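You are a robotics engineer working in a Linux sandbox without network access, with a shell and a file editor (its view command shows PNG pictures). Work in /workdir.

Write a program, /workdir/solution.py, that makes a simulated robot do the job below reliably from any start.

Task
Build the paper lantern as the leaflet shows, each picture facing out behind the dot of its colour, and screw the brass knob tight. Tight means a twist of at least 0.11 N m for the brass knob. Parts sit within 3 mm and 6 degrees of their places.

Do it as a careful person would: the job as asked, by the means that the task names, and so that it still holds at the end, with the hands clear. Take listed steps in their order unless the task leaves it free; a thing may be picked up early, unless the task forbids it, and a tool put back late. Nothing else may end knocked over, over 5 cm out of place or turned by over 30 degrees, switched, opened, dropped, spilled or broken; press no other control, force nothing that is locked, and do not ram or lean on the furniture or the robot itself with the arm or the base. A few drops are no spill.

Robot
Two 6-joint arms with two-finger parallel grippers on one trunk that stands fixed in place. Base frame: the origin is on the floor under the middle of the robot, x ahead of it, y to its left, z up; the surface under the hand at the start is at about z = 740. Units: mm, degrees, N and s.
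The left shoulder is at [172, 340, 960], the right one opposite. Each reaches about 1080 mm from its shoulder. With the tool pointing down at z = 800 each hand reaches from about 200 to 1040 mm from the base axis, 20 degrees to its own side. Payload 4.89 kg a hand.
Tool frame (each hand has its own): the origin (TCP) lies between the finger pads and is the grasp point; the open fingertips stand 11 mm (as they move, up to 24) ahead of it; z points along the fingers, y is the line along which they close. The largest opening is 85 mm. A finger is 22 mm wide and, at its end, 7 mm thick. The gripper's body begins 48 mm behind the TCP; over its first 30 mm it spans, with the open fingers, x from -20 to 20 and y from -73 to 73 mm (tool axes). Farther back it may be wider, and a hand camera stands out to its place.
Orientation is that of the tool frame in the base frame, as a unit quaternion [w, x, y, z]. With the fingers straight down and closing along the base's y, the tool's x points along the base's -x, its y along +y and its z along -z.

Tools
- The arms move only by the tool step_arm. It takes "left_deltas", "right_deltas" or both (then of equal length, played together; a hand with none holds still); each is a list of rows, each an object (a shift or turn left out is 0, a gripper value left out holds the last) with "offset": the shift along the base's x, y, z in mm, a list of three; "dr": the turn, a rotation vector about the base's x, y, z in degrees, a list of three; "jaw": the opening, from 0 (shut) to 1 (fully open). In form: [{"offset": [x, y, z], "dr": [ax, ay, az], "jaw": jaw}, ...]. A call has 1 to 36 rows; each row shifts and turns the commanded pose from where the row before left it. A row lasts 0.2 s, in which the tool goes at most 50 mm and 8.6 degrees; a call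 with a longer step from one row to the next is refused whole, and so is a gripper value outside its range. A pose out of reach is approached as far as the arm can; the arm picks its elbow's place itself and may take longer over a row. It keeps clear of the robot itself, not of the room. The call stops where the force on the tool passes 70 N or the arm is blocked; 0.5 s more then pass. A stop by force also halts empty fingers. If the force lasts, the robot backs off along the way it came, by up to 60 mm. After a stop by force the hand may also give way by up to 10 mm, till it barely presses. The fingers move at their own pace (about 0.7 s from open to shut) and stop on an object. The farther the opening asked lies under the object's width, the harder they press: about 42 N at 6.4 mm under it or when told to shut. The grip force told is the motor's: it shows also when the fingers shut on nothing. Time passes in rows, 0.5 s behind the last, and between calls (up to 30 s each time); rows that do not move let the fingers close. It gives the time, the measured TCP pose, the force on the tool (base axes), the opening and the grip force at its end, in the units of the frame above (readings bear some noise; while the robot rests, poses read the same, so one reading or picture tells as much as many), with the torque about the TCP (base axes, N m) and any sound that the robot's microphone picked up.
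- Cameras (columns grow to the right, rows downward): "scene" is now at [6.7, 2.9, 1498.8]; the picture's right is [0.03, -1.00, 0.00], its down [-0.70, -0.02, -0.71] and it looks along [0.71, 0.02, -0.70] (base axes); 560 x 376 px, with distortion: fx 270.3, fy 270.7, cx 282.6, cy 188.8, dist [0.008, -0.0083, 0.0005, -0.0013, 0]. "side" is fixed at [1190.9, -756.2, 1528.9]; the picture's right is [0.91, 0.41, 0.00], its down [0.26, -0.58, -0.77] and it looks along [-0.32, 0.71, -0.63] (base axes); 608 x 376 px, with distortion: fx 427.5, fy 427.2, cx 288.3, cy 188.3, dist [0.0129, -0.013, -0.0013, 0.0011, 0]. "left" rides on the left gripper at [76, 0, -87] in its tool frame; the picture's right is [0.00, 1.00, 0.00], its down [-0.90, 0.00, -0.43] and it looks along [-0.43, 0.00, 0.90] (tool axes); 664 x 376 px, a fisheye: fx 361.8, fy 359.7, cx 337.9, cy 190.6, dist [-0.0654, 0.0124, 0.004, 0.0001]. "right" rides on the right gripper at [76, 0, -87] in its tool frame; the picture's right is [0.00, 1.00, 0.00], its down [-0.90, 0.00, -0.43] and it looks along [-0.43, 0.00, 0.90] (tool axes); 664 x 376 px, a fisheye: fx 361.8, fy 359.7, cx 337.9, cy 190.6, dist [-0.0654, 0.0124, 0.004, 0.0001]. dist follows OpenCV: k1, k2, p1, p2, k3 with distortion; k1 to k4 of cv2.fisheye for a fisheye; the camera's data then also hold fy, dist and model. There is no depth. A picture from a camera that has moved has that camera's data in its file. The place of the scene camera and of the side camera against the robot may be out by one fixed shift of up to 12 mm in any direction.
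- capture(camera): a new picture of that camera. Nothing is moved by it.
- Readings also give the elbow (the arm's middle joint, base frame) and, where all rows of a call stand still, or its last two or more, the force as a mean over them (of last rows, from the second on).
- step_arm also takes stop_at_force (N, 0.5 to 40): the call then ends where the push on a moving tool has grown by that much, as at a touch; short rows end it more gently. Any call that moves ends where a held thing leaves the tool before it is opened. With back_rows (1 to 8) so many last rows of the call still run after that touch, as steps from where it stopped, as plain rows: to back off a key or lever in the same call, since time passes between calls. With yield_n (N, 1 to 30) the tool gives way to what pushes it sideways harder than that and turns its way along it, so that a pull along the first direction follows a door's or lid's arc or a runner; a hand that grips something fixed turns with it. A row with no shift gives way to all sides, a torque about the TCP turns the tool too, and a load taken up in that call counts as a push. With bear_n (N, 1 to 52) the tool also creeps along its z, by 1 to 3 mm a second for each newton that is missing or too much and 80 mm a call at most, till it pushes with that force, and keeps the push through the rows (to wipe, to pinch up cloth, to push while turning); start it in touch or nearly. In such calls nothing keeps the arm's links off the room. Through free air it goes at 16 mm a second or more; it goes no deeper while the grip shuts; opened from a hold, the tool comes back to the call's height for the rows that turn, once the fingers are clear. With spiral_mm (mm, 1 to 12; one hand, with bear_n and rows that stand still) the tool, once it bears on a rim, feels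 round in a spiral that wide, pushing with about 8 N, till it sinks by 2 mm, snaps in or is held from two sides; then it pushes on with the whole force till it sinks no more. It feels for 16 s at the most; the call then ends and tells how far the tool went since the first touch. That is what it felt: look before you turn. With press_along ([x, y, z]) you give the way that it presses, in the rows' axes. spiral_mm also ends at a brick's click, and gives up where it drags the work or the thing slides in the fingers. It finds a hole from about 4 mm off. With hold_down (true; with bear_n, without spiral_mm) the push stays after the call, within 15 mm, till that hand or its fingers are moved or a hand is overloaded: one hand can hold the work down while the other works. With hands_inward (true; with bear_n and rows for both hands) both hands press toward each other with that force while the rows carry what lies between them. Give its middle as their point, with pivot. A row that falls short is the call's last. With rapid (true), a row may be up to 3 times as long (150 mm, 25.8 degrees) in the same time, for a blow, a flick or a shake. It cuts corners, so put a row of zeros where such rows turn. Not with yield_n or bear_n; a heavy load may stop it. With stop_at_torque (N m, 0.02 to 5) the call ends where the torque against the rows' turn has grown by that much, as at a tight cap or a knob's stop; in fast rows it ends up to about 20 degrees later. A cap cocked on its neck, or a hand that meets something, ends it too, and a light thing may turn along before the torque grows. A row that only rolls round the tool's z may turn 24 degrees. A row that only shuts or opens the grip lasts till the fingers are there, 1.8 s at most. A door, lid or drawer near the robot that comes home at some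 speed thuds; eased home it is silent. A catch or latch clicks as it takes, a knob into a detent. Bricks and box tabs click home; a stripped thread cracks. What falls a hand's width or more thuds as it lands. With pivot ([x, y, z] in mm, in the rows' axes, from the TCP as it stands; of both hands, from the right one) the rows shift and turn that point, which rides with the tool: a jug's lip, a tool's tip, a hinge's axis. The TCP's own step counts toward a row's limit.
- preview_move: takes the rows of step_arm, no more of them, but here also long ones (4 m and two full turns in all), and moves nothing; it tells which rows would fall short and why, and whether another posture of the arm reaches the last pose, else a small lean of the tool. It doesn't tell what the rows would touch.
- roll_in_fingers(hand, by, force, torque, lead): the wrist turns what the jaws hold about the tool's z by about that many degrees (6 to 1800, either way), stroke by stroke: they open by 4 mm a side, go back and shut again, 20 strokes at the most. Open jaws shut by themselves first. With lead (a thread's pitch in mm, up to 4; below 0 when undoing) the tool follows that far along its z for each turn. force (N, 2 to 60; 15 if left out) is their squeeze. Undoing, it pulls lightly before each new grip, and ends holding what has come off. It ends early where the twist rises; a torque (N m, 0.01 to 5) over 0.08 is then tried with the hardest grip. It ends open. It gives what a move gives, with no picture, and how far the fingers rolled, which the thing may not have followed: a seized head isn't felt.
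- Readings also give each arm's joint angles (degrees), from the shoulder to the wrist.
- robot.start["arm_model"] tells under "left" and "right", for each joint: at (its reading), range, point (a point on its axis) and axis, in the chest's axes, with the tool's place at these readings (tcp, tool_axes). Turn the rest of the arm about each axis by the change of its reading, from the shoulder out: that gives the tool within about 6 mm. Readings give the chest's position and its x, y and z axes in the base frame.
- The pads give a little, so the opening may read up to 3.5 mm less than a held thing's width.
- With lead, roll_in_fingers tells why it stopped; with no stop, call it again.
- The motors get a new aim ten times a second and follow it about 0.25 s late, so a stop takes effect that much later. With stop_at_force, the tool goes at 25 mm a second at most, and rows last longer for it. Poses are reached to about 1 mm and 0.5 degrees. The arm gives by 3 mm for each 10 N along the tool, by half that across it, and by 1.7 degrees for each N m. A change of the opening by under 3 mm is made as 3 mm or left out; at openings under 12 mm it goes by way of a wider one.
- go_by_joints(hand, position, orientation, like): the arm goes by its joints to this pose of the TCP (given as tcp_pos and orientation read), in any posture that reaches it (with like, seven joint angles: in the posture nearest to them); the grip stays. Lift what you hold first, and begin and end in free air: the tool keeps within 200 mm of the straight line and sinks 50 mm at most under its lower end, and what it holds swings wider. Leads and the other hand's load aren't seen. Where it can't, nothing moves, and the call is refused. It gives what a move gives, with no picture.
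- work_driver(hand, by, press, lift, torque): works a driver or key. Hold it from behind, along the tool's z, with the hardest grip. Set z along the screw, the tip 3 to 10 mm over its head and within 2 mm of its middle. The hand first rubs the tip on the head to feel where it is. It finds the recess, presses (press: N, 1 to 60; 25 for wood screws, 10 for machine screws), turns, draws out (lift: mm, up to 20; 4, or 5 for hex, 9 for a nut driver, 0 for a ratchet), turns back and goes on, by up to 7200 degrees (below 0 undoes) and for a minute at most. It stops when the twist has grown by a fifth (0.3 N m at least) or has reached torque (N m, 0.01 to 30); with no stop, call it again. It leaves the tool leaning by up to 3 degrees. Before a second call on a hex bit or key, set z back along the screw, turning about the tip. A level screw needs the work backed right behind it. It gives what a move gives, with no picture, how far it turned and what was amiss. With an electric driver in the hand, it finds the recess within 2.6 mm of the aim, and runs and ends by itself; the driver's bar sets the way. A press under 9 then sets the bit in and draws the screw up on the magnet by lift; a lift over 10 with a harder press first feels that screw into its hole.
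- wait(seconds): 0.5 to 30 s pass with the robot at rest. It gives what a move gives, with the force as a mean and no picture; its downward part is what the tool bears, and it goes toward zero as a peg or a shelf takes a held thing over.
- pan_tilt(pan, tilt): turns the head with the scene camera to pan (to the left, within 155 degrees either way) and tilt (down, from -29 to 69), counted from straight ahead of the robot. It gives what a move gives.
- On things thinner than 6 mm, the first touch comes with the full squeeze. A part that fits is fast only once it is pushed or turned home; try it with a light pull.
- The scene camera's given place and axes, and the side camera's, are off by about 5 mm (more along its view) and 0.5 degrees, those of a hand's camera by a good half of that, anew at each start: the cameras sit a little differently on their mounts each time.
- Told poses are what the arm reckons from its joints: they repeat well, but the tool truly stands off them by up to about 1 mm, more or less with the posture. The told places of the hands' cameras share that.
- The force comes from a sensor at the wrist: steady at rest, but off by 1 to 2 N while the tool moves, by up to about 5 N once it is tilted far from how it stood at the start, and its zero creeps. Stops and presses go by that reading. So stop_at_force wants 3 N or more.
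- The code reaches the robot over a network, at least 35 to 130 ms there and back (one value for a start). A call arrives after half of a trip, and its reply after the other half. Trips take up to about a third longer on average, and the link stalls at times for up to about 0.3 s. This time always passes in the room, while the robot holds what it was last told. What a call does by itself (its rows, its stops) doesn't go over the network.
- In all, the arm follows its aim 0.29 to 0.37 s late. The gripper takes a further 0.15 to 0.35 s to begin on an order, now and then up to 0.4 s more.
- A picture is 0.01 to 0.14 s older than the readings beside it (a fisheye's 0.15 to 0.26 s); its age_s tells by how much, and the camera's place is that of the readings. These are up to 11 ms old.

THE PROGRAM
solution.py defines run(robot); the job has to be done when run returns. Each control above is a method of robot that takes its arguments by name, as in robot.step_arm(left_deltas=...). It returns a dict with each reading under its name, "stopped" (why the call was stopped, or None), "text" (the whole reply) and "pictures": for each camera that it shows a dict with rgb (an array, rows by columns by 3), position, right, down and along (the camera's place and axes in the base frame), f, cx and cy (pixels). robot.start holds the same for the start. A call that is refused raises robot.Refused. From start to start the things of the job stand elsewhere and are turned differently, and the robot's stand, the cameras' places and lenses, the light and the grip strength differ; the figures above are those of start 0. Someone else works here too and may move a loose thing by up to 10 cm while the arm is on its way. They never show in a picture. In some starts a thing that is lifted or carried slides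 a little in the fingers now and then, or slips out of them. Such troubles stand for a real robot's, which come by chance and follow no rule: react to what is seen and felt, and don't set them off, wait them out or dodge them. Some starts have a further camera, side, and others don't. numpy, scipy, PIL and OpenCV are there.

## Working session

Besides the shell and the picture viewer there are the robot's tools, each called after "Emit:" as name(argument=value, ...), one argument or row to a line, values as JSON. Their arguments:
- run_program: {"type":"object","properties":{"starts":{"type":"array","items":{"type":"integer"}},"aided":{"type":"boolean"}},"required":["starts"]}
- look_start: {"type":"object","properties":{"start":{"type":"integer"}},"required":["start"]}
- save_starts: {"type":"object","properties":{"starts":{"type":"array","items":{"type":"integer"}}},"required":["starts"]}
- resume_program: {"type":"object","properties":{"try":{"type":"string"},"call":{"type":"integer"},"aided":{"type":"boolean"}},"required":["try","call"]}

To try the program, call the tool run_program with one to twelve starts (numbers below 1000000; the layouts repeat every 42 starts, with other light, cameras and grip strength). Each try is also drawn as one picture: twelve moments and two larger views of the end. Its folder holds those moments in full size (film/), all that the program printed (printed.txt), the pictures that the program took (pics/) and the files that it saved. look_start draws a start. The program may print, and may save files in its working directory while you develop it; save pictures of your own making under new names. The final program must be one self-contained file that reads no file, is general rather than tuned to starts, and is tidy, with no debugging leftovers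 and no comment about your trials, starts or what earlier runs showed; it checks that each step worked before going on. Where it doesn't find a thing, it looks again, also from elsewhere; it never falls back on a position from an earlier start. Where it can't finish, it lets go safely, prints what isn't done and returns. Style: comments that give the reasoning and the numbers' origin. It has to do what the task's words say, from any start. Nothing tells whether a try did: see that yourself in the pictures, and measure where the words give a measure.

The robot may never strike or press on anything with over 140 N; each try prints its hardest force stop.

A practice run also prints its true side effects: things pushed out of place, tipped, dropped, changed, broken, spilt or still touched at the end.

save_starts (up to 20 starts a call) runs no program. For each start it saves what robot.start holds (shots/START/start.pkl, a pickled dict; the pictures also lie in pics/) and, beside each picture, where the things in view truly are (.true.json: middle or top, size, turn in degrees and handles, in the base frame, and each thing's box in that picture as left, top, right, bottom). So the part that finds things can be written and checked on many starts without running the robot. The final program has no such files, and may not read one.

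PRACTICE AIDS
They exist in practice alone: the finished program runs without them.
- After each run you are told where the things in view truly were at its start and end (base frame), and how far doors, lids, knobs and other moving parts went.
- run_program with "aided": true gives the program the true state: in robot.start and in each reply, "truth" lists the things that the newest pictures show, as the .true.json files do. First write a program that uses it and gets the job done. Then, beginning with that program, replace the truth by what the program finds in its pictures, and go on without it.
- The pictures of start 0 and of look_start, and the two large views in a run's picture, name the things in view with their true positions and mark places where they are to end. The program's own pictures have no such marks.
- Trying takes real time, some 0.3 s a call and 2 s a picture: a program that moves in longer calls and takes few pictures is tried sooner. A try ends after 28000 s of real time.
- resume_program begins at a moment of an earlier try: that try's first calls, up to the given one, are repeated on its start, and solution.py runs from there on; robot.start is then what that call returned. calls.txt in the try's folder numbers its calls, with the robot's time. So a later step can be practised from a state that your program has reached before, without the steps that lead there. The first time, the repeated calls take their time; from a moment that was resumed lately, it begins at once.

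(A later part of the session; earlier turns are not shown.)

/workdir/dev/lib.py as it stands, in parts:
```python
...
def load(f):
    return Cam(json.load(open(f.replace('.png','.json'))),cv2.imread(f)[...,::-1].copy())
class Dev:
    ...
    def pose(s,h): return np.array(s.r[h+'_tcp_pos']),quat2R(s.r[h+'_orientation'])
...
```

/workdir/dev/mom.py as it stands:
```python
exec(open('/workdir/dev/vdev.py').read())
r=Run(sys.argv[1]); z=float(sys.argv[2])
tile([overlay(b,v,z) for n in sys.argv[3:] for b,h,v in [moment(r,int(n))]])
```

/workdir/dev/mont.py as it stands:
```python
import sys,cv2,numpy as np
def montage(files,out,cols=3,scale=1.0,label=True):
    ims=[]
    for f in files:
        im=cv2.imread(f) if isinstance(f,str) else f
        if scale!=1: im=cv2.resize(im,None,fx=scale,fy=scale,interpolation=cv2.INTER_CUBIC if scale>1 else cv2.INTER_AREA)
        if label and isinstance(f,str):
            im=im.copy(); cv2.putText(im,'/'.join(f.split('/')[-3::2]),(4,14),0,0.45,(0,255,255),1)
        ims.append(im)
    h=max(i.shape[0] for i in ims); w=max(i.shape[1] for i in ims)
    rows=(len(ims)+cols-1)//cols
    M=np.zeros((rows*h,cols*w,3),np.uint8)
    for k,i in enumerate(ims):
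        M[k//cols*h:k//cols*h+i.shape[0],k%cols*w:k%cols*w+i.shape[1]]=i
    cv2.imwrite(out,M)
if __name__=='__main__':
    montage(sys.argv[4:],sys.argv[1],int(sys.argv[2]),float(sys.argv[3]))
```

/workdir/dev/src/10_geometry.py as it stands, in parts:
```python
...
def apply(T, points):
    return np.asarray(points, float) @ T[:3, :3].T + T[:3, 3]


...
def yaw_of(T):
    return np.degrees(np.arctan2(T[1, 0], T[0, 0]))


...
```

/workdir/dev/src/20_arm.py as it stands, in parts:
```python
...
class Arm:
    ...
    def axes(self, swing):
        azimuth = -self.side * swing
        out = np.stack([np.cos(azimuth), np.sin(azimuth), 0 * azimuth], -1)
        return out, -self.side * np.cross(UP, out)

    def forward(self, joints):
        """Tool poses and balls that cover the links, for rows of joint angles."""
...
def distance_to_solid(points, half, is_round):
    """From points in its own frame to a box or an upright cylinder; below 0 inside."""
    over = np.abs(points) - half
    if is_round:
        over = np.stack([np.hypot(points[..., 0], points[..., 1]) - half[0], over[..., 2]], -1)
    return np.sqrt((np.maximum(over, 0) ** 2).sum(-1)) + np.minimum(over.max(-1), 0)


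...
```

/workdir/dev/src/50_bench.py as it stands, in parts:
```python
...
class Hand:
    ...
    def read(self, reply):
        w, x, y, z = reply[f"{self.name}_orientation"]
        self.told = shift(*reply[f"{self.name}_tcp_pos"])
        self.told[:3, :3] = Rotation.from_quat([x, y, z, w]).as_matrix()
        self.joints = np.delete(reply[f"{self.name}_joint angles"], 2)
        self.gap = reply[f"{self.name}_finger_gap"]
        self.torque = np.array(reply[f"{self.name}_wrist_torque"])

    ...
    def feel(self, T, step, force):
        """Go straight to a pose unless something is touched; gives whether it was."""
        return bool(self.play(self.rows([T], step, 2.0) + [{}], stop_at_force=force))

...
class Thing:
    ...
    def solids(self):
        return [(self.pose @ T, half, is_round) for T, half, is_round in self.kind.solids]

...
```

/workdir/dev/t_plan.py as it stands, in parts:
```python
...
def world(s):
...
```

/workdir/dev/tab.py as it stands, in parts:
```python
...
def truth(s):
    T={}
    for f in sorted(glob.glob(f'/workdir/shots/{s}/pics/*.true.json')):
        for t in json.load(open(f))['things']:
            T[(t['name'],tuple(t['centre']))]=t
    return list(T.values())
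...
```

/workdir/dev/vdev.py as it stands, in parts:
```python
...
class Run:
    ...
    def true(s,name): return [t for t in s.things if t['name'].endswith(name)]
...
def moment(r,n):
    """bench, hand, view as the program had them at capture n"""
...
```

```bash
cd /workdir; awk '/CHECKPOINT 189/{f=1} f' runs/023_start54/log.txt | grep -v follow | grep -v lantern | sed 's/right_deltas=//; s/(right hand)//; s/stop_at_force/saf/' | cut -c1-170 | sed -n '1,100p'; grep -n -B6 -A4 'blocked' runs/023_start54/log.txt | cut -c1-260 | head -30
```

```text
CHECKPOINT 189
== choose green panel [ 914.8 -491.1  746. ]  right lean 0 cost 1.2 SEAT 0.1s
#190 t=414  left_deltas=28 rows -> [330.9, 430.0, 1129.7] F[0.0, 0.3, -0.2] T[-0.06, 0.01, 0.0] gap 31.2/0.2  hardest press of base, trunk or arm so far:82 N
#191 t=419  21 rows -> [914.1, -491.0, 912.8] F[-0.2, -0.1, 0.4] T[0.01, -0.05, 0.03] gap 19.5/0.1  hardest press of base, trunk or arm so far:82 N
#192 capture right
   confirm green panel (0.6 2.1 0.0|-0.0 0.0 -0.4) sup 0.96 0.95 T[green d[ 1.   0.3 -0.2] yaw 66.0/66 tilt 0/0.0]
#193 t=420  3 rows -> [912.9, -489.7, 911.9] F[0.0, 0.0, 0.2] T[0.01, 0.0, 0.02] gap 19.5/0.0  hardest press of base, trunk or arm so far:82 N
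#194 t=424  12 rows saf=6.0 -> [912.6, -489.8, 858.7] F[-0.2, -0.1, 0.8] T[0.0, -0.04, 0.04] gap 19.5/0.1  hardest press of base, trunk or arm so far:82 N
#195 capture right
   confirm green panel (-0.1 -0.6 -0.0|-0.3 0.0 0.8) sup 0.91 0.92 T[green d[ 1.3  0.1 -0.2] yaw 66.0/67 tilt 0/0.3]
#196 t=425  3 rows -> [912.6, -489.6, 855.8] F[0.4, -0.1, 0.5] T[0.0, 0.06, 0.04] gap 19.5/0.1  hardest press of base, trunk or arm so far:82 N
#197 t=426  1 rows -> [912.4, -489.5, 856.0] F[-0.5, -0.7, 0.3] T[0.16, -0.04, 0.01] gap 3.9/26.1  hardest press of base, trunk or arm so far:82 N
#198 t=430  13 rows saf=20 -> [912.3, -489.6, 912.6] F[0.2, -0.4, -0.1] T[0.07, 0.02, 0.04] gap 3.9/26.5  hardest press of base, trunk or arm so far:82 N
      tip err (-0.1 0.8 -0.2|0.3 -0.0 0.2)
#199 t=438  36 rows -> [855.5, -200.7, 1022.6] F[0.3, -0.6, -0.3] T[0.11, 0.02, 0.02] gap 3.9/26.2  hardest press of base, trunk or arm so far:82 N
#200 t=443  24 rows -> [802.8, -49.5, 993.8] F[0.5, -0.5, 0.3] T[0.07, 0.06, 0.02] gap 3.9/26.6  hardest press of base, trunk or arm so far:82 N
#201 capture right
   grip green panel (0.3 0.2 -0.2|-0.0 -0.0 -0.1) sup 0.80 0.79 T[green d[1.3 0.8 3.4] yaw -90.0/-90 tilt 0/0.4]
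#202 t=445  4 rows saf=4.0 -> [801.5, -49.6, 981.6] F[0.2, -0.2, 0.3] T[0.03, 0.02, 0.02] gap 3.9/26.4  hardest press of base, trunk or arm so far:82 N
      tip err (-0.8 0.4 -0.6|0.2 0.4 -0.3)
#203 t=446  3 rows saf=4.0 -> [801.6, -49.7, 980.8] F[-0.1, 0.1, 0.1] T[-0.02, -0.04, 0.03] gap 3.9/26.4  hardest press of base, trunk or arm so far:82 N
      tip err (0.2 0.2 0.6|0.0 -0.1 0.2)
#204 t=449  12 rows saf=4.0 -> [801.5, -49.9, 969.1] F[-0.2, -0.2, 0.6] T[0.04, -0.05, 0.02] gap 3.9/26.4  hardest press of base, trunk or arm so far:82 N
      tip err (0.4 0.1 -1.1|0.0 -0.1 0.2)
#205 t=454  21 rows saf=12.0 -> [801.9, -50.0, 871.7] F[-0.1, -0.6, 0.8] T[0.05, -0.07, 0.03] gap 3.9/26.3  hardest press of base, trunk or arm so far:82 N
      tip err (0.1 0.6 0.0|0.2 -0.1 -0.2)
#206 t=456  9 rows saf=6.0 -> [802.2, -49.9, 871.7] F[0.0, -0.2, 1.0] T[0.03, -0.08, 0.04] gap 3.9/26.3 stopped in row 5 : TOUCH hardest press of base, trunk or arm so fa
      tip err (-0.2 0.4 7.0|-0.0 -0.0 -0.2)
#207 t=458  9 rows saf=6.0 -> [801.6, -50.0, 871.7] F[0.0, 0.1, 0.5] T[-0.01, -0.05, 0.03] gap 3.9/26.3 stopped in row 6 : TOUCH hardest press of base, trunk or arm so fa
      tip err (-0.2 0.3 7.0|0.2 0.1 0.2)
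#208 t=461  12 rows -> [801.7, -50.3, 984.1] F[-0.3, 0.1, 0.2] T[-0.02, -0.06, 0.01] gap 3.9/26.5  hardest press of base, trunk or arm so far:82 N
#209 capture right
   grip green panel (0.2 0.2 -0.1|0.1 -0.0 0.1) sup 0.76 0.75 T[green d[1.2 1.1 2.5] yaw -90.0/-90 tilt 0/0.3]
#210 t=462  2 rows saf=4.0 -> [801.8, -50.4, 983.0] F[0.2, 0.0, -0.3] T[0.0, 0.01, 0.02] gap 3.9/26.0  hardest press of base, trunk or arm so far:82 N
      tip err (-0.1 0.6 0.6|0.2 -0.0 0.2)
#211 t=463  4 rows saf=4.0 -> [801.7, -50.1, 980.6] F[0.2, 0.1, -0.2] T[-0.02, 0.01, 0.02] gap 3.9/27.0  hardest press of base, trunk or arm so far:82 N
      tip err (-0.4 0.5 0.2|0.2 -0.0 -0.3)
#212 t=466  12 rows saf=4.0 -> [800.7, -50.9, 970.5] F[0.2, -0.2, 0.0] T[0.03, 0.02, 0.04] gap 3.9/26.1  hardest press of base, trunk or arm so far:82 N
      tip err (0.4 -1.4 0.1|-0.3 -0.0 0.2)
#213 t=471  21 rows saf=12.0 -> [803.3, -51.0, 872.6] F[-0.3, -0.5, 1.0] T[0.08, 0.01, 0.03] gap 3.9/26.4  hardest press of base, trunk or arm so far:82 N
      tip err (0.9 1.6 0.7|0.0 -0.0 -0.1)
#214 t=473  9 rows saf=6.0 -> [802.6, -50.7, 871.7] F[-0.2, -0.2, 1.3] T[0.03, -0.06, 0.02] gap 3.9/26.1 stopped in row 6 : TOUCH hardest press of base, trunk or arm so f
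      tip err (0.6 1.0 6.8|0.0 -0.0 -0.1)
#215 t=475  8 rows saf=6.0 -> [802.7, -50.7, 871.7] F[-0.2, -0.1, 1.0] T[0.01, -0.08, 0.02] gap 3.9/26.5 stopped in row 4 : TOUCH hardest press of base, trunk or arm so f
      tip err (0.6 1.1 6.8|0.0 -0.0 -0.1)
#216 t=478  12 rows -> [802.7, -50.8, 985.8] F[-0.2, -0.2, -0.6] T[0.02, -0.02, 0.0] gap 3.9/26.4  hardest press of base, trunk or arm so far:82 N
#217 t=479  2 rows saf=4.0 -> [800.7, -50.5, 982.6] F[0.3, -0.1, 0.1] T[0.0, 0.04, 0.03] gap 3.9/26.0  hardest press of base, trunk or arm so far:82 N
      tip err (-0.0 0.1 0.2|0.0 -0.0 0.3)
#218 t=480  4 rows saf=4.0 -> [800.6, -50.6, 981.6] F[-0.3, -0.7, 2.3] T[0.1, 0.0, 0.03] gap 3.9/26.0  hardest press of base, trunk or arm so far:82 N
      tip err (-0.2 0.0 1.2|0.0 0.1 -0.2)
#219 t=482  13 rows saf=4.0 -> [801.3, -50.9, 981.4] F[0.2, -0.6, 1.8] T[0.08, 0.05, 0.03] gap 3.9/26.7 stopped in row 4 : TOUCH hardest press of base, trunk or arm so fa
      tip err (0.2 0.9 11.0|0.1 0.0 -0.2)
#220 t=483  3 rows -> [801.1, -50.7, 985.1] F[-0.3, -0.2, 0.3] T[0.02, -0.04, 0.02] gap 3.9/25.5  hardest press of base, trunk or arm so far:82 N
#221 t=484  2 rows saf=4.0 -> [802.5, -50.7, 982.9] F[-0.1, -0.3, -0.1] T[0.03, -0.01, 0.01] gap 3.9/26.4  hardest press of base, trunk or arm so far:82 N
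      tip err (0.2 0.1 0.5|0.0 -0.0 -0.2)
#222 t=486  4 rows saf=4.0 -> [802.4, -50.8, 980.7] F[0.1, -0.2, 0.1] T[0.02, 0.01, 0.03] gap 3.9/26.4  hardest press of base, trunk or arm so far:82 N
      tip err (-0.0 -0.9 0.3|-0.4 0.1 0.3)
#223 t=489  12 rows saf=4.0 -> [802.6, -50.4, 970.3] F[-0.1, 0.1, 0.8] T[-0.04, -0.04, 0.02] gap 3.9/26.1  hardest press of base, trunk or arm so far:82 N
      tip err (-0.1 0.2 -0.1|0.0 -0.0 -0.2)
#224 t=494  21 rows saf=12.0 -> [802.5, -50.4, 872.6] F[0.4, -0.3, 0.1] T[0.03, 0.06, 0.02] gap 3.9/26.2  hardest press of base, trunk or arm so far:82 N
      tip err (0.1 -0.2 0.7|-0.0 0.0 0.4)
#225 t=495  9 rows saf=6.0 -> [802.5, -50.1, 871.6] F[0.0, -0.6, 0.6] T[0.08, -0.01, 0.04] gap 3.9/26.1 stopped in row 6 : TOUCH hardest press of base, trunk or arm so fa
      tip err (0.5 0.1 6.7|0.1 -0.3 0.2)
#226 t=497  8 rows saf=6.0 -> [802.6, -49.9, 871.5] F[-0.1, -0.4, 0.5] T[0.08, -0.02, 0.03] gap 3.9/25.8 stopped in row 5 : TOUCH hardest press of base, trunk or arm so f
      tip err (0.3 0.2 6.6|0.1 -0.3 0.0)
#227 t=500  12 rows -> [802.2, -50.4, 984.9] F[0.4, -0.5, -0.6] T[0.06, 0.03, 0.02] gap 3.9/26.6  hardest press of base, trunk or arm so far:82 N
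#228 t=501  2 rows saf=4.0 -> [801.4, -50.5, 982.8] F[0.2, -0.3, 0.0] T[0.03, 0.02, 0.01] gap 3.9/26.7  hardest press of base, trunk or arm so far:82 N
      tip err (0.6 0.2 0.4|0.2 -0.4 0.1)
#229 t=503  4 rows saf=4.0 -> [801.7, -50.3, 981.6] F[0.1, 0.0, 3.3] T[-0.04, 0.01, 0.02] gap 3.9/25.8  hardest press of base, trunk or arm so far:82 N
      tip err (-0.3 -0.3 1.2|-0.2 0.0 -0.4)
#230 t=504  13 rows saf=4.0 -> [801.8, -50.2, 981.2] F[0.1, -0.5, 0.4] T[0.07, 0.0, 0.01] gap 3.9/27.1 stopped in row 5 : TOUCH hardest press of base, trunk or arm so far
      tip err (-0.3 -0.3 10.8|-0.3 -0.0 -0.4)
#231 t=506  3 rows -> [801.7, -50.2, 985.6] F[0.0, -0.4, -0.3] T[0.04, -0.01, 0.0] gap 3.9/26.5  hardest press of base, trunk or arm so far:82 N
#232 t=507  3 rows saf=4.0 -> [801.4, -50.8, 982.7] F[-0.2, -0.3, -0.1] T[0.04, -0.05, 0.02] gap 3.9/26.2  hardest press of base, trunk or arm so far:82 N
      tip err (-0.2 0.1 0.3|0.1 0.2 0.5)
#233 t=508  4 rows saf=4.0 -> [802.6, -50.8, 980.2] F[0.1, -0.6, 0.6] T[0.09, 0.0, 0.03] gap 3.9/26.7  hardest press of base, trunk or arm so far:82 N
      tip err (-0.1 1.3 -0.2|0.1 0.2 -0.1)
#234 t=511  11 rows saf=4.0 -> [801.7, -50.7, 970.1] F[0.2, -0.2, 0.5] T[0.02, 0.0, 0.03] gap 3.9/26.2  hardest press of base, trunk or arm so far:82 N
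      tip err (0.7 0.4 -0.3|0.1 -0.3 -0.1)
#235 t=516  21 rows saf=12.0 -> [801.4, -50.0, 871.9] F[0.7, 0.4, 0.8] T[0.07, -0.11, -0.02] gap 3.9/26.5  hardest press of base, trunk or arm so far:82 N
      tip err (0.0 -0.7 -0.0|-0.2 -0.1 -0.1)
#236 t=518  9 rows saf=6.0 -> [801.8, -50.2, 871.6] F[0.4, 0.5, 1.1] T[0.06, -0.09, 0.0] gap 3.9/26.8 stopped in row 6 : TOUCH hardest press of base, trunk or arm so far:
      tip err (0.1 -0.5 6.7|-0.3 -0.0 -0.1)
#237 t=519  8 rows saf=6.0 -> [801.8, -50.3, 871.5] F[0.4, -0.8, 0.6] T[0.08, -0.03, 0.03] gap 3.9/26.3 stopped in row 5 : TOUCH hardest press of base, trunk or arm so fa
      tip err (0.0 -0.3 6.6|-0.2 0.0 -0.1)
#238 t=522  12 rows -> [801.2, -50.2, 985.3] F[-0.1, 0.3, -0.1] T[-0.06, -0.03, 0.02] gap 3.9/27.0  hardest press of base, trunk or arm so far:82 N
#239 capture right
   grip green panel (0.3 0.3 -0.2|0.1 0.1 -0.0) sup 0.75 0.75 T[green d[1.  0.8 2.5] yaw -89.0/-89 tilt 0/0.2]
#240 t=524  2 rows saf=4.0 -> [801.2, -50.5, 983.2] F[0.0, -0.3, 0.2] T[0.04, -0.01, 0.02] gap 3.9/26.7  hardest press of base, trunk or arm so far:82 N
      tip err (0.5 1.3 0.6|0.5 0.1 0.1)
#241 t=525  4 rows saf=4.0 -> [800.2, -49.4, 980.3] F[0.0, -0.3, 0.3] T[0.02, -0.02, 0.03] gap 3.9/26.0  hardest press of base, trunk or arm so far:82 N
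      tip err (-0.6 -0.6 -0.3|0.0 0.1 0.1)
#242 t=528  11 rows saf=4.0 -> [801.3, -49.5, 970.3] F[0.2, 0.0, 0.8] T[-0.01, 0.01, 0.03] gap 3.9/26.5  hardest press of base, trunk or arm so far:82 N
      tip err (-0.5 0.5 -0.3|0.0 0.1 0.1)
#243 t=533  21 rows saf=12.0 -> [802.1, -49.5, 872.1] F[-0.1, -0.3, 0.4] T[0.04, -0.09, 0.04] gap 3.9/26.6  hardest press of base, trunk or arm so far:82 N
      tip err (-0.3 1.4 0.0|0.0 0.1 -0.1)
#244 t=535  9 rows saf=6.0 -> [801.3, -49.6, 871.4] F[0.3, -0.5, 1.0] T[0.06, -0.04, 0.04] gap 3.9/26.4 stopped in row 6 : TOUCH hardest press of base, trunk or arm so fa
      tip err (-0.4 1.1 6.3|0.2 0.2 -0.1)
#245 t=537  8 rows saf=6.0 -> [801.8, -49.8, 871.3] F[0.0, 0.5, 0.7] T[-0.05, -0.1, 0.05] gap 3.9/26.2 stopped in row 6 : TOUCH hardest press of base, trunk or arm so far
      tip err (-0.0 0.8 6.2|-0.2 0.1 -0.1)
75-#53 capture right
76-   confirm frame (0.3 1.6 0.0|0.0 0.0 -0.1) sup 0.95 T[top d[-0.   0.8  0.2] yaw 165.0/75 tilt 0/0.0]
77-#54 t=148  right_deltas=3 rows -> [1009.5, -167.5, 828.8] F[0.6, -0.8, -0.1] T[0.12, 0.07, 0.09] gap 42.3/0.0  
78-#55 t=151  right_deltas=13 rows stop_at_force=6.0 -> [1010.8, -168.0, 778.6] F[0.9, -0.5, -0.1] T[0.1, 0.11, 0.06] gap 42.3/0.0  the right upper arm leant on something, up to 57 N: hardest press of base, trunk or arm so far:56 N
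79-#56 capture right
80-   confirm frame (0.6 -1.4 0.0|0.0 0.0 0.0) sup 0.91 T[top d[1.5 1.  0.2] yaw 165.0/75 tilt 0/0.0]
81:#57 t=153  right_deltas=3 rows -> [1008.5, -168.9, 791.7] F[0.5, -0.4, -0.4] T[0.06, 0.05, 0.06] gap 42.3/0.2 stopped in row 3 (right hand): the arm was blocked (upper arm on something outside) the right upper arm leant on something, up to 82 N: hardest pre
82-== choose frame [1053.5 -128.   740. ] later right lean 35 cost 9.7 [825. 150. 740.] 6.1s
83-#58 t=162  right_deltas=11 rows -> [1010.7, -167.6, 830.7] F[0.2, -0.9, -0.1] T[0.16, 0.03, 0.13] gap 42.3/0.1  hardest press of base, trunk or arm so far:82 N
84-#59 capture right
85-   confirm frame (-0.2 1.0 0.0|0.0 0.0 -0.0) sup 0.95 T[top d[0.4 1.  0.2] yaw 165.0/75 tilt 0/0.0]
86-#60 t=164  right_deltas=3 rows -> [1009.7, -167.6, 829.0] F[0.7, -1.1, -0.3] T[0.15, 0.07, 0.11] gap 42.3/0.1  hardest press of base, trunk or arm so far:82 N
87-#61 t=167  right_deltas=13 rows stop_at_force=6.0 -> [1010.8, -168.1, 778.2] F[0.3, -0.8, 0.0] T[0.13, 0.04, 0.11] gap 42.3/0.1  the right upper arm leant on something, up to 56 N: hardest press of base, trunk or arm so far:82 N
88-#62 capture right
89-   confirm frame (-0.0 0.1 0.0|0.0 0.0 0.0) sup 0.94 T[top d[0.3 1.1 0.2] yaw 165.0/75 tilt 0/0.0]
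90-#63 t=168  right_deltas=3 rows -> [1009.4, -165.1, 768.8] F[0.8, -0.5, 0.1] T[0.09, 0.13, 0.06] gap 42.3/0.1  the right upper arm leant on something, up to 68 N: hardest press of base, trunk or arm so far:82 N
91:#64 t=170  right_deltas=1 rows -> [1006.8, -165.1, 784.6] F[0.4, -0.7, -0.6] T[0.11, 0.03, 0.08] gap 21.9/20.3 stopped in row 1 (right hand): the arm was blocked (upper arm on something outside) the right upper arm leant on something, up to 72 N: hardest pr
92-#65 t=173  right_deltas=11 rows stop_at_force=20 -> [1008.6, -167.0, 831.5] F[0.4, -0.6, -1.3] T[0.06, 0.01, 0.06] gap 21.9/29.6  hardest press of base, trunk or arm so far:82 N
93-      tip err (0.3 0.5 -0.2|-0.0 -0.1 0.3)
94-#66 t=177  right_deltas=16 rows -> [836.9, 93.0, 831.4] F[1.0, 1.0, 2.1] T[-0.27, 0.28, 0.02] gap 21.9/29.1  hardest press of base, trunk or arm so far:82 N
95-#67 capture right
```

```bash
cd /workdir; ls runs/023_start54/cap | grep state | tr '\n' ' ' | sed 's/.state//g'; python3 dev/mom.py 023_start54 1.4 195 200 54 158
```

```text
0053 0056 0059 0062 0067 0077 0080 0085 0092 0096 0099 0104 0110 0113 0116 0121 0128 0131 0134 0139 0146 0149 0152 0157 0162 0170 0173 0176 0181 0188 0192 0195 0201 0209 0239 0271 0307 0343 0353 0356 0367 0378 0389 0400 Traceback (most recent call last):
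  File "/workdir/dev/mom.py", line 3, in <module>
    tile([overlay(b,v,z) for n in sys.argv[3:] for b,h,v in [moment(r,int(n))]])
                                                             ~~~~~~^^^^^^^^^^
  File "<string>", line 64, in moment
FileNotFoundError: [Errno 2] No such file or directory: '/workdir/runs/023_start54/cap/0200.state'
```

```bash
cd /workdir; cat > /tmp/t2.py <<'E'
exec(open('/workdir/dev/vdev.py').read())
r=Run('023_start54')
for n in (53,56,62):
    b,h,v=moment(r,n); d=pickle.load(open(r.dir+'/cap/%04d.pkl'%n,'rb'))['reading']
    q=np.delete(d['right_joint angles'],2); A=Arm('right'); T,B=A.forward(q)
    L=b.all(LEAFLET)[0]; print('q',q,'elbow told',d['right_elbow'],'tcp',T[0,:3,3],d['right_tcp_pos'],'leaflet',L.pose[:3,3],yaw_of(L.pose))
    for k,(S,half,rd) in enumerate(L.solids):
        g=distance_to_solid(apply(inv(S),B[0,:,:3]),half,rd)-B[0,:,3]; print('  solid',k,'gap %.1f ball %d'%(g.min(),g.argmin()),B[0,g.argmin()],'in leaflet',apply(inv(L.pose),B[0,g.argmin(),:3]))
print([t for t in pickle.load(open(r.dir+'/cap/0053.pkl','rb'))['truth'] if 'leaf' in t['name']])
print(apply(BOARD,[(210,0,150),(0,0,0)]))
E
python3 /tmp/t2.py; grep -c leant runs/02[23]*/log.txt; python3 dev/mom.py 023_start54 1.4 195 201 209 157; ls runs/023_start54/film* 
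```

```text
q [ 10.5  70.3  38.6 141.  104.4  21.4] elbow told [452.1, -340.0, 1103.0] tcp [1010.39 -168.78  830.87] [1010.5, -168.8, 831.2] leaflet [ 510.35 -121.38  740.  ] 87.06940232765933
  solid 0 gap 42.1 ball 27 [ 448.5  -320.54 1103.27   56.  ] in leaflet [-202.06   51.58  363.27]
  solid 1 gap 245.5 ball 36 [ 785.33 -149.29  970.98   42.  ] in leaflet [ -13.81 -276.05  230.98]
  solid 2 gap 179.0 ball 8 [ 320.98 -231.28 1064.19   52.  ] in leaflet [-119.44  183.5   324.19]
  solid 3 gap 72.1 ball 10 [ 392.51 -218.02 1090.24   52.  ] in leaflet [-102.54  112.74  350.24]
q [ 10.5  74.5  38.3 145.3 104.4  21.5] elbow told [461.0, -337.9, 1074.1] tcp [1011.31 -168.61  777.71] [1010.8, -168.0, 778.6] leaflet [ 510.35 -121.38  740.  ] 87.06940232765933
  solid 0 gap 12.4 ball 28 [ 450.48 -279.49 1073.58   56.  ] in leaflet [-160.96   51.71  333.58]
  solid 1 gap 205.1 ball 36 [ 785.29 -149.29  916.3    42.  ] in leaflet [ -13.82 -276.01  176.3 ]
  solid 2 gap 155.6 ball 9 [ 364.32 -223.25 1052.93   52.  ] in leaflet [-109.2   140.63  312.93]
  solid 3 gap 43.9 ball 10 [ 400.93 -216.46 1063.25   52.  ] in leaflet [-100.55  104.41  323.25]
q [ 10.6  74.7  38.  145.2 104.8  21.6] elbow told [461.9, -337.9, 1071.9] tcp [1011.59 -168.48  777.27] [1010.8, -168.1, 778.2] leaflet [ 510.35 -121.38  740.  ] 87.06940232765933
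  solid 0 gap 11.0 ball 28 [ 450.62 -278.73 1072.15   56.  ] in leaflet [-160.2    51.61  332.15]
  solid 1 gap 204.6 ball 36 [ 785.47 -147.91  915.5    42.  ] in leaflet [ -12.43 -276.12  175.5 ]
  solid 2 gap 154.4 ball 9 [ 364.29 -222.66 1051.76   52.  ] in leaflet [-108.61  140.68  311.76]
  solid 3 gap 42.7 ball 10 [ 400.93 -215.8  1061.95   52.  ] in leaflet [-99.89 104.45 321.95]
[]
[[210.   53.5 264.9]
 [  0.  -21.5 135. ]]
runs/022_start1/log.txt:0
runs/022_start52/log.txt:0
runs/023_start37/log.txt:4
runs/023_start54/log.txt:5
runs/023_start77/log.txt:0
runs/023_start82/log.txt:4
runs/023_start54/film.png
```

View /tmp/m.png

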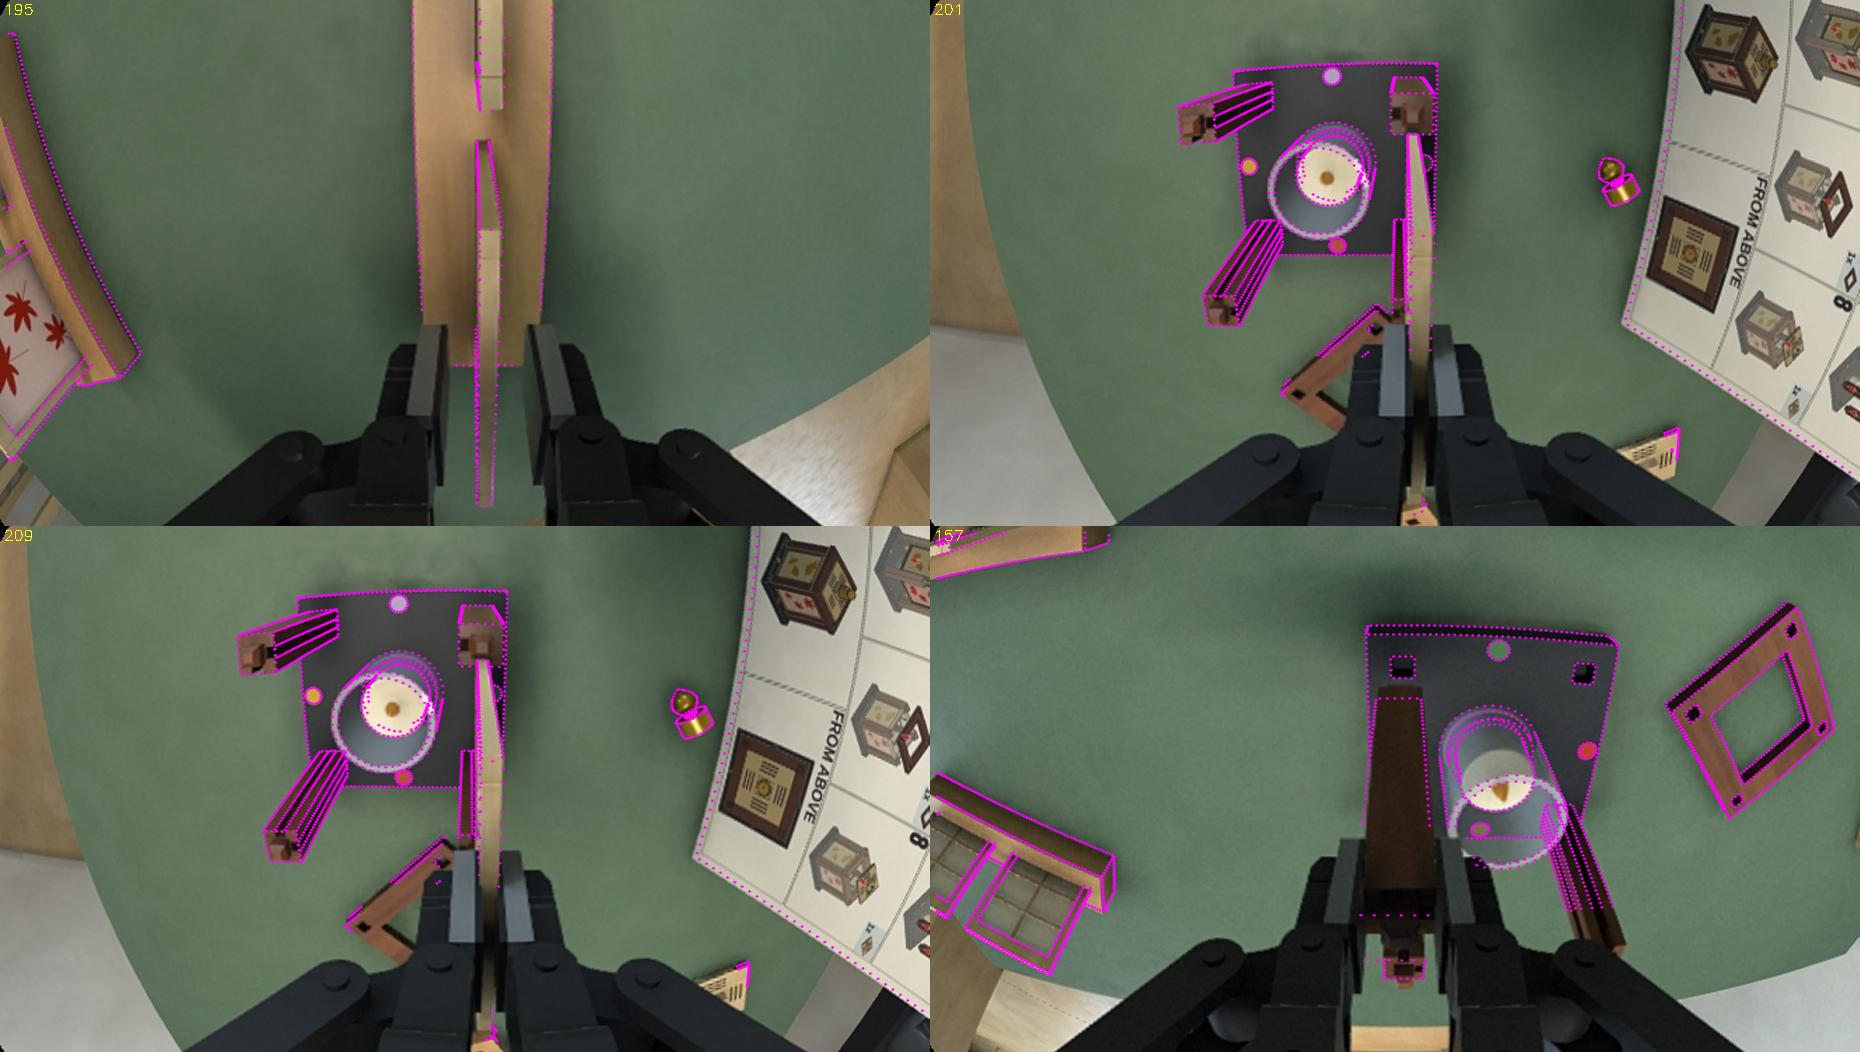

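```bash
cd /workdir; grep -B1 -A1 leant runs/023_start37/log.txt runs/023_start82/log.txt | sed 's/hardest press.*//; s/runs.023_start//; s/F\[.*gap/gap/' | cut -c1-220; head -c 1500 runs/023_start37/calls.txt; python3 - <<'E'
import pickle
s=pickle.load(open('/workdir/shots/0/start.pkl','rb'))
print(s.keys()); 
import json
for k,v in s['arm_model']['right'].items(): print(k,v)
E
ls /workdir /workdir/dev
```

```text
37/log.txt-#57 t=153  left_deltas=3 rows -> [960.1, 83.5, 841.1] gap 46.4/0.0  
37/log.txt:#58 t=156  left_deltas=13 rows stop_at_force=6.0 -> [960.6, 84.4, 788.3] gap 46.4/0.1  the left upper arm leant on something, up to 36 N: 
37/log.txt-#59 capture left
37/log.txt-   confirm lid (-0.3 0.1 0.0|0.0 0.0 0.0) sup 0.91 T[lantern d[0.2 0.3 0.5] yaw -160.0/20 tilt 0/0.0]
37/log.txt:#60 t=158  left_deltas=3 rows -> [960.6, 84.4, 781.9] gap 46.4/0.2  the left upper arm leant on something, up to 56 N: 
37/log.txt:#61 t=160  left_deltas=1 rows -> [960.2, 84.2, 783.1] gap 26.0/22.0  the left upper arm leant on something, up to 57 N: 
37/log.txt:#62 t=163  left_deltas=14 rows stop_at_force=20 -> [959.4, 83.5, 838.3] gap 26.0/22.1  the left upper arm leant on something, up to 49 N: 
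37/log.txt-      tip err (-1.7 -0.0 -6.6|0.2 0.3 -0.2)
--
82/log.txt-#302 t=672  right_deltas=3 rows -> [1038.3, -288.1, 828.2] gap 42.0/0.1  
82/log.txt:#303 t=675  right_deltas=13 rows stop_at_force=6.0 -> [1038.8, -288.1, 774.4] gap 42.0/0.0  the right upper arm leant on something, up to 25 N:
82/log.txt-#304 capture right
82/log.txt-   confirm frame (-0.0 -0.1 0.0|0.0 0.0 0.0) sup 0.95 T[top d[-0.1 -0.3  0.2] yaw 4.0/4 tilt 0/0.0]
82/log.txt:#305 t=677  right_deltas=3 rows -> [1039.1, -288.3, 770.8] gap 42.0/0.0  the right upper arm leant on something, up to 43 N: 
82/log.txt:#306 t=679  right_deltas=1 rows -> [1038.8, -288.8, 771.0] gap 22.1/28.4  the right upper arm leant on something, up to 47 N: 
82/log.txt:#307 t=682  right_deltas=14 rows stop_at_force=20 -> [1038.1, -289.2, 826.7] gap 22.1/28.6  the right upper arm leant on something, up to 47 N: 
82/log.txt-      tip err (-1.5 -0.1 -7.1|0.2 0.4 0.3)
1 3.0 s step_arm
2 5.3 s step_arm
3 9.3 s step_arm
4 12.0 s step_arm
5 12.1 s capture
6 14.5 s step_arm
7 14.7 s capture
8 17.5 s step_arm
9 17.6 s capture
10 22.8 s step_arm
11 22.9 s capture
12 26.0 s step_arm
13 30.2 s step_arm
14 30.6 s capture
15 33.0 s step_arm
16 33.2 s capture
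17 36.0 s step_arm
18 36.1 s capture
19 41.2 s step_arm
20 41.4 s capture
21 51.6 s step_arm
22 51.8 s capture
23 54.6 s step_arm
24 54.8 s capture
25 58.0 s step_arm
26 58.1 s capture
27 61.3 s step_arm
28 61.5 s capture
29 66.3 s step_arm
30 66.4 s capture
31 72.7 s step_arm
32 78.6 s step_arm
33 78.7 s capture
34 81.5 s step_arm
35 81.7 s capture
36 85.7 s step_arm
37 85.9 s capture
38 89.5 s step_arm
39 89.7 s capture
40 93.9 s step_arm
41 94.1 s capture
42 107.3 s step_arm
43 107.4 s capture
44 115.9 s step_arm
45 117.1 s step_arm
46 117.2 s capture
47 122.8 s step_arm
48 128.9 s step_arm
49 129.0 s capture
50 132.4 s step_arm
51 132.5 s capture
52 133.8 s step_arm
53 135.8 s step_arm
54 143.6 s step_arm
55 151.0 s step_arm
56 151.2 s capture
57 152.6 s step_arm
58 156.0 s step_arm
59 156.2 s capture
60 157.7 s step_arm
61 159.8 s step_arm
62 163.4 s step_arm
63 169.3 s step_arm
64 169.4 s capture
65 173.0 s step_arm
66 174.4 s step_arm
67 176.1 s step_arm
68 177.5 s step_arm
69 179.9 s step_arm
70 181.2 s step_arm
71 182.3 s step_arm
72 186.9 s step_arm
73 187.1 s capture
74 188.6 s step_arm
75 192.0 s step_arm
76 192.1 s capture
77 193.6 s step_arm
78 195.2 s step_arm
79 198.8 s step_arm
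dict_keys(['stopped', 'text', 'clock', 'left_tcp_pos', 'left_orientation', 'left_ft_force', 'left_wrist_torque', 'left_finger_gap', 'left_grip_force', 'left_joint angles', 'left_elbow', 'right_tcp_pos', 'right_orientation', 'right_ft_force', 'right_wrist_torque', 'right_finger_gap', 'right_grip_force', 'right_joint angles', 'right_elbow', 'chest position', 'chest axes', 'head pan, tilt', 'pictures', 'arm_model'])
at [5.89, 19.67, 0.0, 84.8, 104.44, 90.04, 5.88]
range [[-170.0, 170.0], [-95.0, 112.0], [0.0, 0.0], [2.0, 164.0], [-66.0, 273.0], [-170.0, 170.0], [-175.0, 175.0]]
point [[60.0, -420.0, 0.0], [45.8, -282.7, 0.0], [45.8, -282.7, 0.0], [201.6, -398.4, 400.2], [579.1, -359.4, 302.3], [566.1, -233.1, 302.3], [665.5, -222.9, 202.3]]
axis [[0.0, 0.0, 1.0], [-0.1027, 0.9947, 0.0], [0.0, 0.0, 0.0], [-0.1027, 0.9947, 0.0], [0.1027, -0.9947, 0.0], [-0.9947, -0.1027, 0.0004], [-0.0003, -0.0008, -1.0]]
slides [False, False, False, False, False, False, False]
tcp [665.5, -223.0, 60.2]
tool_axes [[-1.0, -0.0002, 0.0003], [-0.0002, 1.0, -0.0008], [-0.0003, -0.0008, -1.0]]
/workdir:
dev
pics
runs
shots
solution.py
start0

/workdir/dev:
__pycache__
bases.json
bases.py
cal.py
caps.py
cfg.json
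collect.py
devtools.py
dims.py
exp_common.py
hooks.py
kin0.py
lib.py
main.py
mom.py
mont.py
pr.sh
rect1.py
show.py
src
t_class.py
t_find.py
t_kin.py
t_plan.py
t_reach.py
tab.py
top0.py
top1.py
vdev.py
```

```bash
cd /workdir; cat > /tmp/t2.py <<'E'
exec(open('/workdir/dev/vdev.py').read())
for run,n in (('023_start54',56),('023_start54',62),('023_start37',59),('023_start82',304)):
    r=Run(run); b,h,v=moment(r,n); d=pickle.load(open(r.dir+'/cap/%04d.pkl'%n,'rb'))['reading']
    q=np.delete(d[h.name+'_joint angles'],2); A=Arm(h.name); T,B=A.forward(q)
    L=b.all(LEAFLET)[0]; print(run,'q',q,'leaflet',L.pose[:3,3],yaw_of(L.pose))
    S,half,rd=L.solids[0]
    g=distance_to_solid(apply(inv(S),B[0,:,:3]),half,rd)-B[0,:,3]
    print('  upper',g[:12].round(0),'elbow',g[27:31].round(0),'fore',g[12:16].round(0))
    # the board's top edge in the upper arm's frame: along, inward (from the link's axis), under
    out,inw=A.axes(np.radians(q[0])); a=np.radians(q[1]); along=out*np.sin(a)+UP*np.cos(a); under=out*np.cos(a)-UP*np.sin(a)
    E=apply(L.pose@BOARD,[(x,0,150) for x in range(-210,211,10)])-A.foot
    P=np.c_[E@along,E@inw-138,E@under]
    print(P[(P[:,1]>-170)&(P[:,1]<90)][::2].round(0).tolist())
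E
python3 /tmp/t2.py
```

```text
023_start54 q [ 10.5  74.5  38.3 145.3 104.4  21.5] leaflet [ 510.35 -121.38  740.  ] 87.06940232765933
  upper [360. 323. 286. 250. 213. 177. 142. 107.  75.  46.  25.  18.] elbow [13. 12. 13. 15.] fore [32. 31. 41. 57.]
[[394.0, -118.0, 63.0], [398.0, -99.0, 64.0], [403.0, -79.0, 65.0], [407.0, -60.0, 66.0], [412.0, -40.0, 68.0], [416.0, -21.0, 69.0], [421.0, -2.0, 70.0], [425.0, 18.0, 71.0], [430.0, 37.0, 73.0], [434.0, 57.0, 74.0], [439.0, 76.0, 75.0]]
023_start54 q [ 10.6  74.7  38.  145.2 104.8  21.6] leaflet [ 510.35 -121.38  740.  ] 87.06940232765933
  upper [361. 323. 287. 250. 213. 177. 142. 107.  74.  45.  24.  17.] elbow [12. 11. 11. 13.] fore [30. 30. 41. 57.]
[[394.0, -119.0, 61.0], [399.0, -100.0, 63.0], [403.0, -80.0, 64.0], [408.0, -61.0, 65.0], [412.0, -41.0, 66.0], [417.0, -22.0, 67.0], [421.0, -2.0, 69.0], [426.0, 17.0, 70.0], [430.0, 37.0, 71.0], [435.0, 56.0, 72.0], [439.0, 75.0, 74.0]]
023_start37 q [ 15.9  72.8  34.2 128.  104.1  33.4] leaflet [454.05 152.59 740.  ] 86.3535868381105
  upper [333. 296. 260. 223. 187. 151. 117.  84.  54.  31.  22.  29.] elbow [31. 28. 26. 25.] fore [50. 58. 72. 90.]
[[408.0, 81.0, 79.0], [403.0, 62.0, 78.0], [399.0, 42.0, 77.0], [395.0, 23.0, 75.0], [391.0, 3.0, 74.0], [387.0, -17.0, 73.0], [383.0, -36.0, 72.0], [379.0, -56.0, 70.0], [375.0, -75.0, 69.0], [371.0, -95.0, 68.0], [367.0, -114.0, 67.0], [363.0, -134.0, 65.0], [359.0, -153.0, 64.0]]
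023_start82 q [ -0.7  73.3  39.1 142.5  87.7  -3.7] leaflet [531.21 -86.02 740.  ] 90.945080775202
  upper [366. 329. 291. 253. 216. 180. 144. 109.  77.  49.  30.  26.] elbow [72. 43. 25. 22.] fore [105. 100. 100. 106.]
[[415.0, -10.0, 78.0], [414.0, 10.0, 77.0], [414.0, 30.0, 77.0], [413.0, 50.0, 77.0], [413.0, 70.0, 77.0]]
```

```bash
cd /workdir; python3 - <<'E'
import cv2,glob
f=glob.glob('shots/12/pics/*')+glob.glob('shots/12/*'); print(f)
im=cv2.imread('runs/023_start54/film.png'); print(im.shape)
E
```

```text
['shots/12/pics/000_scene.png', 'shots/12/pics/000_left.json', 'shots/12/pics/000_left.png', 'shots/12/pics/000_side.true.json', 'shots/12/pics/000_scene.json', 'shots/12/pics/000_scene.true.json', 'shots/12/pics/000_right.true.json', 'shots/12/pics/000_right.png', 'shots/12/pics/000_left.true.json', 'shots/12/pics/000_side.json', 'shots/12/pics/000_right.json', 'shots/12/pics/000_side.png', 'shots/12/start.pkl', 'shots/12/pics']
(1000, 1280, 3)
```

```bash
cd /workdir; cat > /tmp/t3.py <<'E'
exec(open('/workdir/dev/t_plan.py').read().split("if __name__")[0])
for run in ('023_start77','023_start54','023_start82','023_start37','022_start1','022_start52'):
    d=pickle.load(open(sorted(glob.glob('/workdir/runs/%s/state_*'%run))[0],'rb'))
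    print(run,[w[0][1,3]-np.sign(w[0][1,3])*100 for w in d['walls']],d['things'][0][1][:2,3],d['things'][1][1][:2,3],yaw_of(d['things'][1][1]))
b,dots=world(35); print(b.all(LEAFLET)[0].pose[:2,3],yaw_of(b.all(LEAFLET)[0].pose),b.all(CANDLE)[0].pose[:2,3])
print([s for s in range(42) if not any('leaflet' in t['name'] for t in truth(s))])
E
python3 /tmp/t3.py; cat dev/tab.py; python3 - <<'E'
import json
d=json.load(open('/workdir/shots/12/pics/000_side.true.json'))
for t in (d if isinstance(d,list) else d['things']):
    if 'leaf' in t['name'] or 'frame' in t['name']: print(t)
E
```

```text
023_start77 [np.float64(-730.0), np.float64(620.0)] [900.62 -50.75] [ 559.3  -102.45] 92.84030871180357
023_start54 [np.float64(-720.0), np.float64(620.0)] [850.55 -49.72] [ 510.35 -121.38] 87.06940232765933
023_start82 [np.float64(-770.0), np.float64(590.0)] [ 900.18 -100.4 ] [531.21 -86.02] 90.945080775202
023_start37 [np.float64(-620.0), np.float64(720.0)] [800.36  49.49] [454.05 152.59] 86.3535868381105
022_start1 [np.float64(-720.0), np.float64(630.0)] [750.11 -50.08] [401.41 -84.92] 89.79489565475609
022_start52 [np.float64(-680.0), np.float64(680.0)] [650.79  -0.42] [978.89 -76.46] -91.45226450075974
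[ 559. -102.] 92.99999999999999 [1044.  -96.]
[8, 10, 21, 24, 30, 34]
import json,glob,pickle,os,numpy as np
def truth(s):
    T={}
    for f in sorted(glob.glob(f'/workdir/shots/{s}/pics/*.true.json')):
        for t in json.load(open(f))['things']:
            T[(t['name'],tuple(t['centre']))]=t
    return list(T.values())
if __name__=='__main__':
    names=set()
    for s in range(44):
        d=pickle.load(open(f'/workdir/shots/{s}/start.pkl','rb'))
        T=truth(s)
        print(s,list(d['pictures']),d['left_tcp_pos'],d['right_tcp_pos'],d['head pan, tilt'])
        out=[]
        for t in sorted(T,key=lambda t:t['name']):
            names.add((t['name'],tuple(t['size'])))
            if t['name'] in('grooved post',) or t['name'].endswith('panel'): continue
            out.append('%s(%d,%d,%d|%d,%d)'%(t['name'].split()[-1][:4] if 'holder' not in t['name'] else t['name'][:3]+'H',*t['centre'],t['yaw'],t['tilt']))
        print('    ',' '.join(out))
    for n in sorted(names): print(n)
{'name': 'top frame', 'centre': [1052.0, -129.0, 745.0], 'size': [120.0, 120.0, 11.0], 'yaw': 165.0, 'tilt': 0, 'foot_top_z': [740.0, 751.0], 'box': [309, 242, 374, 289]}
{'name': 'leaflet', 'centre': [510.0, -121.0, 873.0], 'size': [420.0, 193.0, 265.0], 'yaw': 87.0, 'tilt': 0, 'foot_top_z': [740.0, 1005.0], 'box': [91, 98, 241, 257]}
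```

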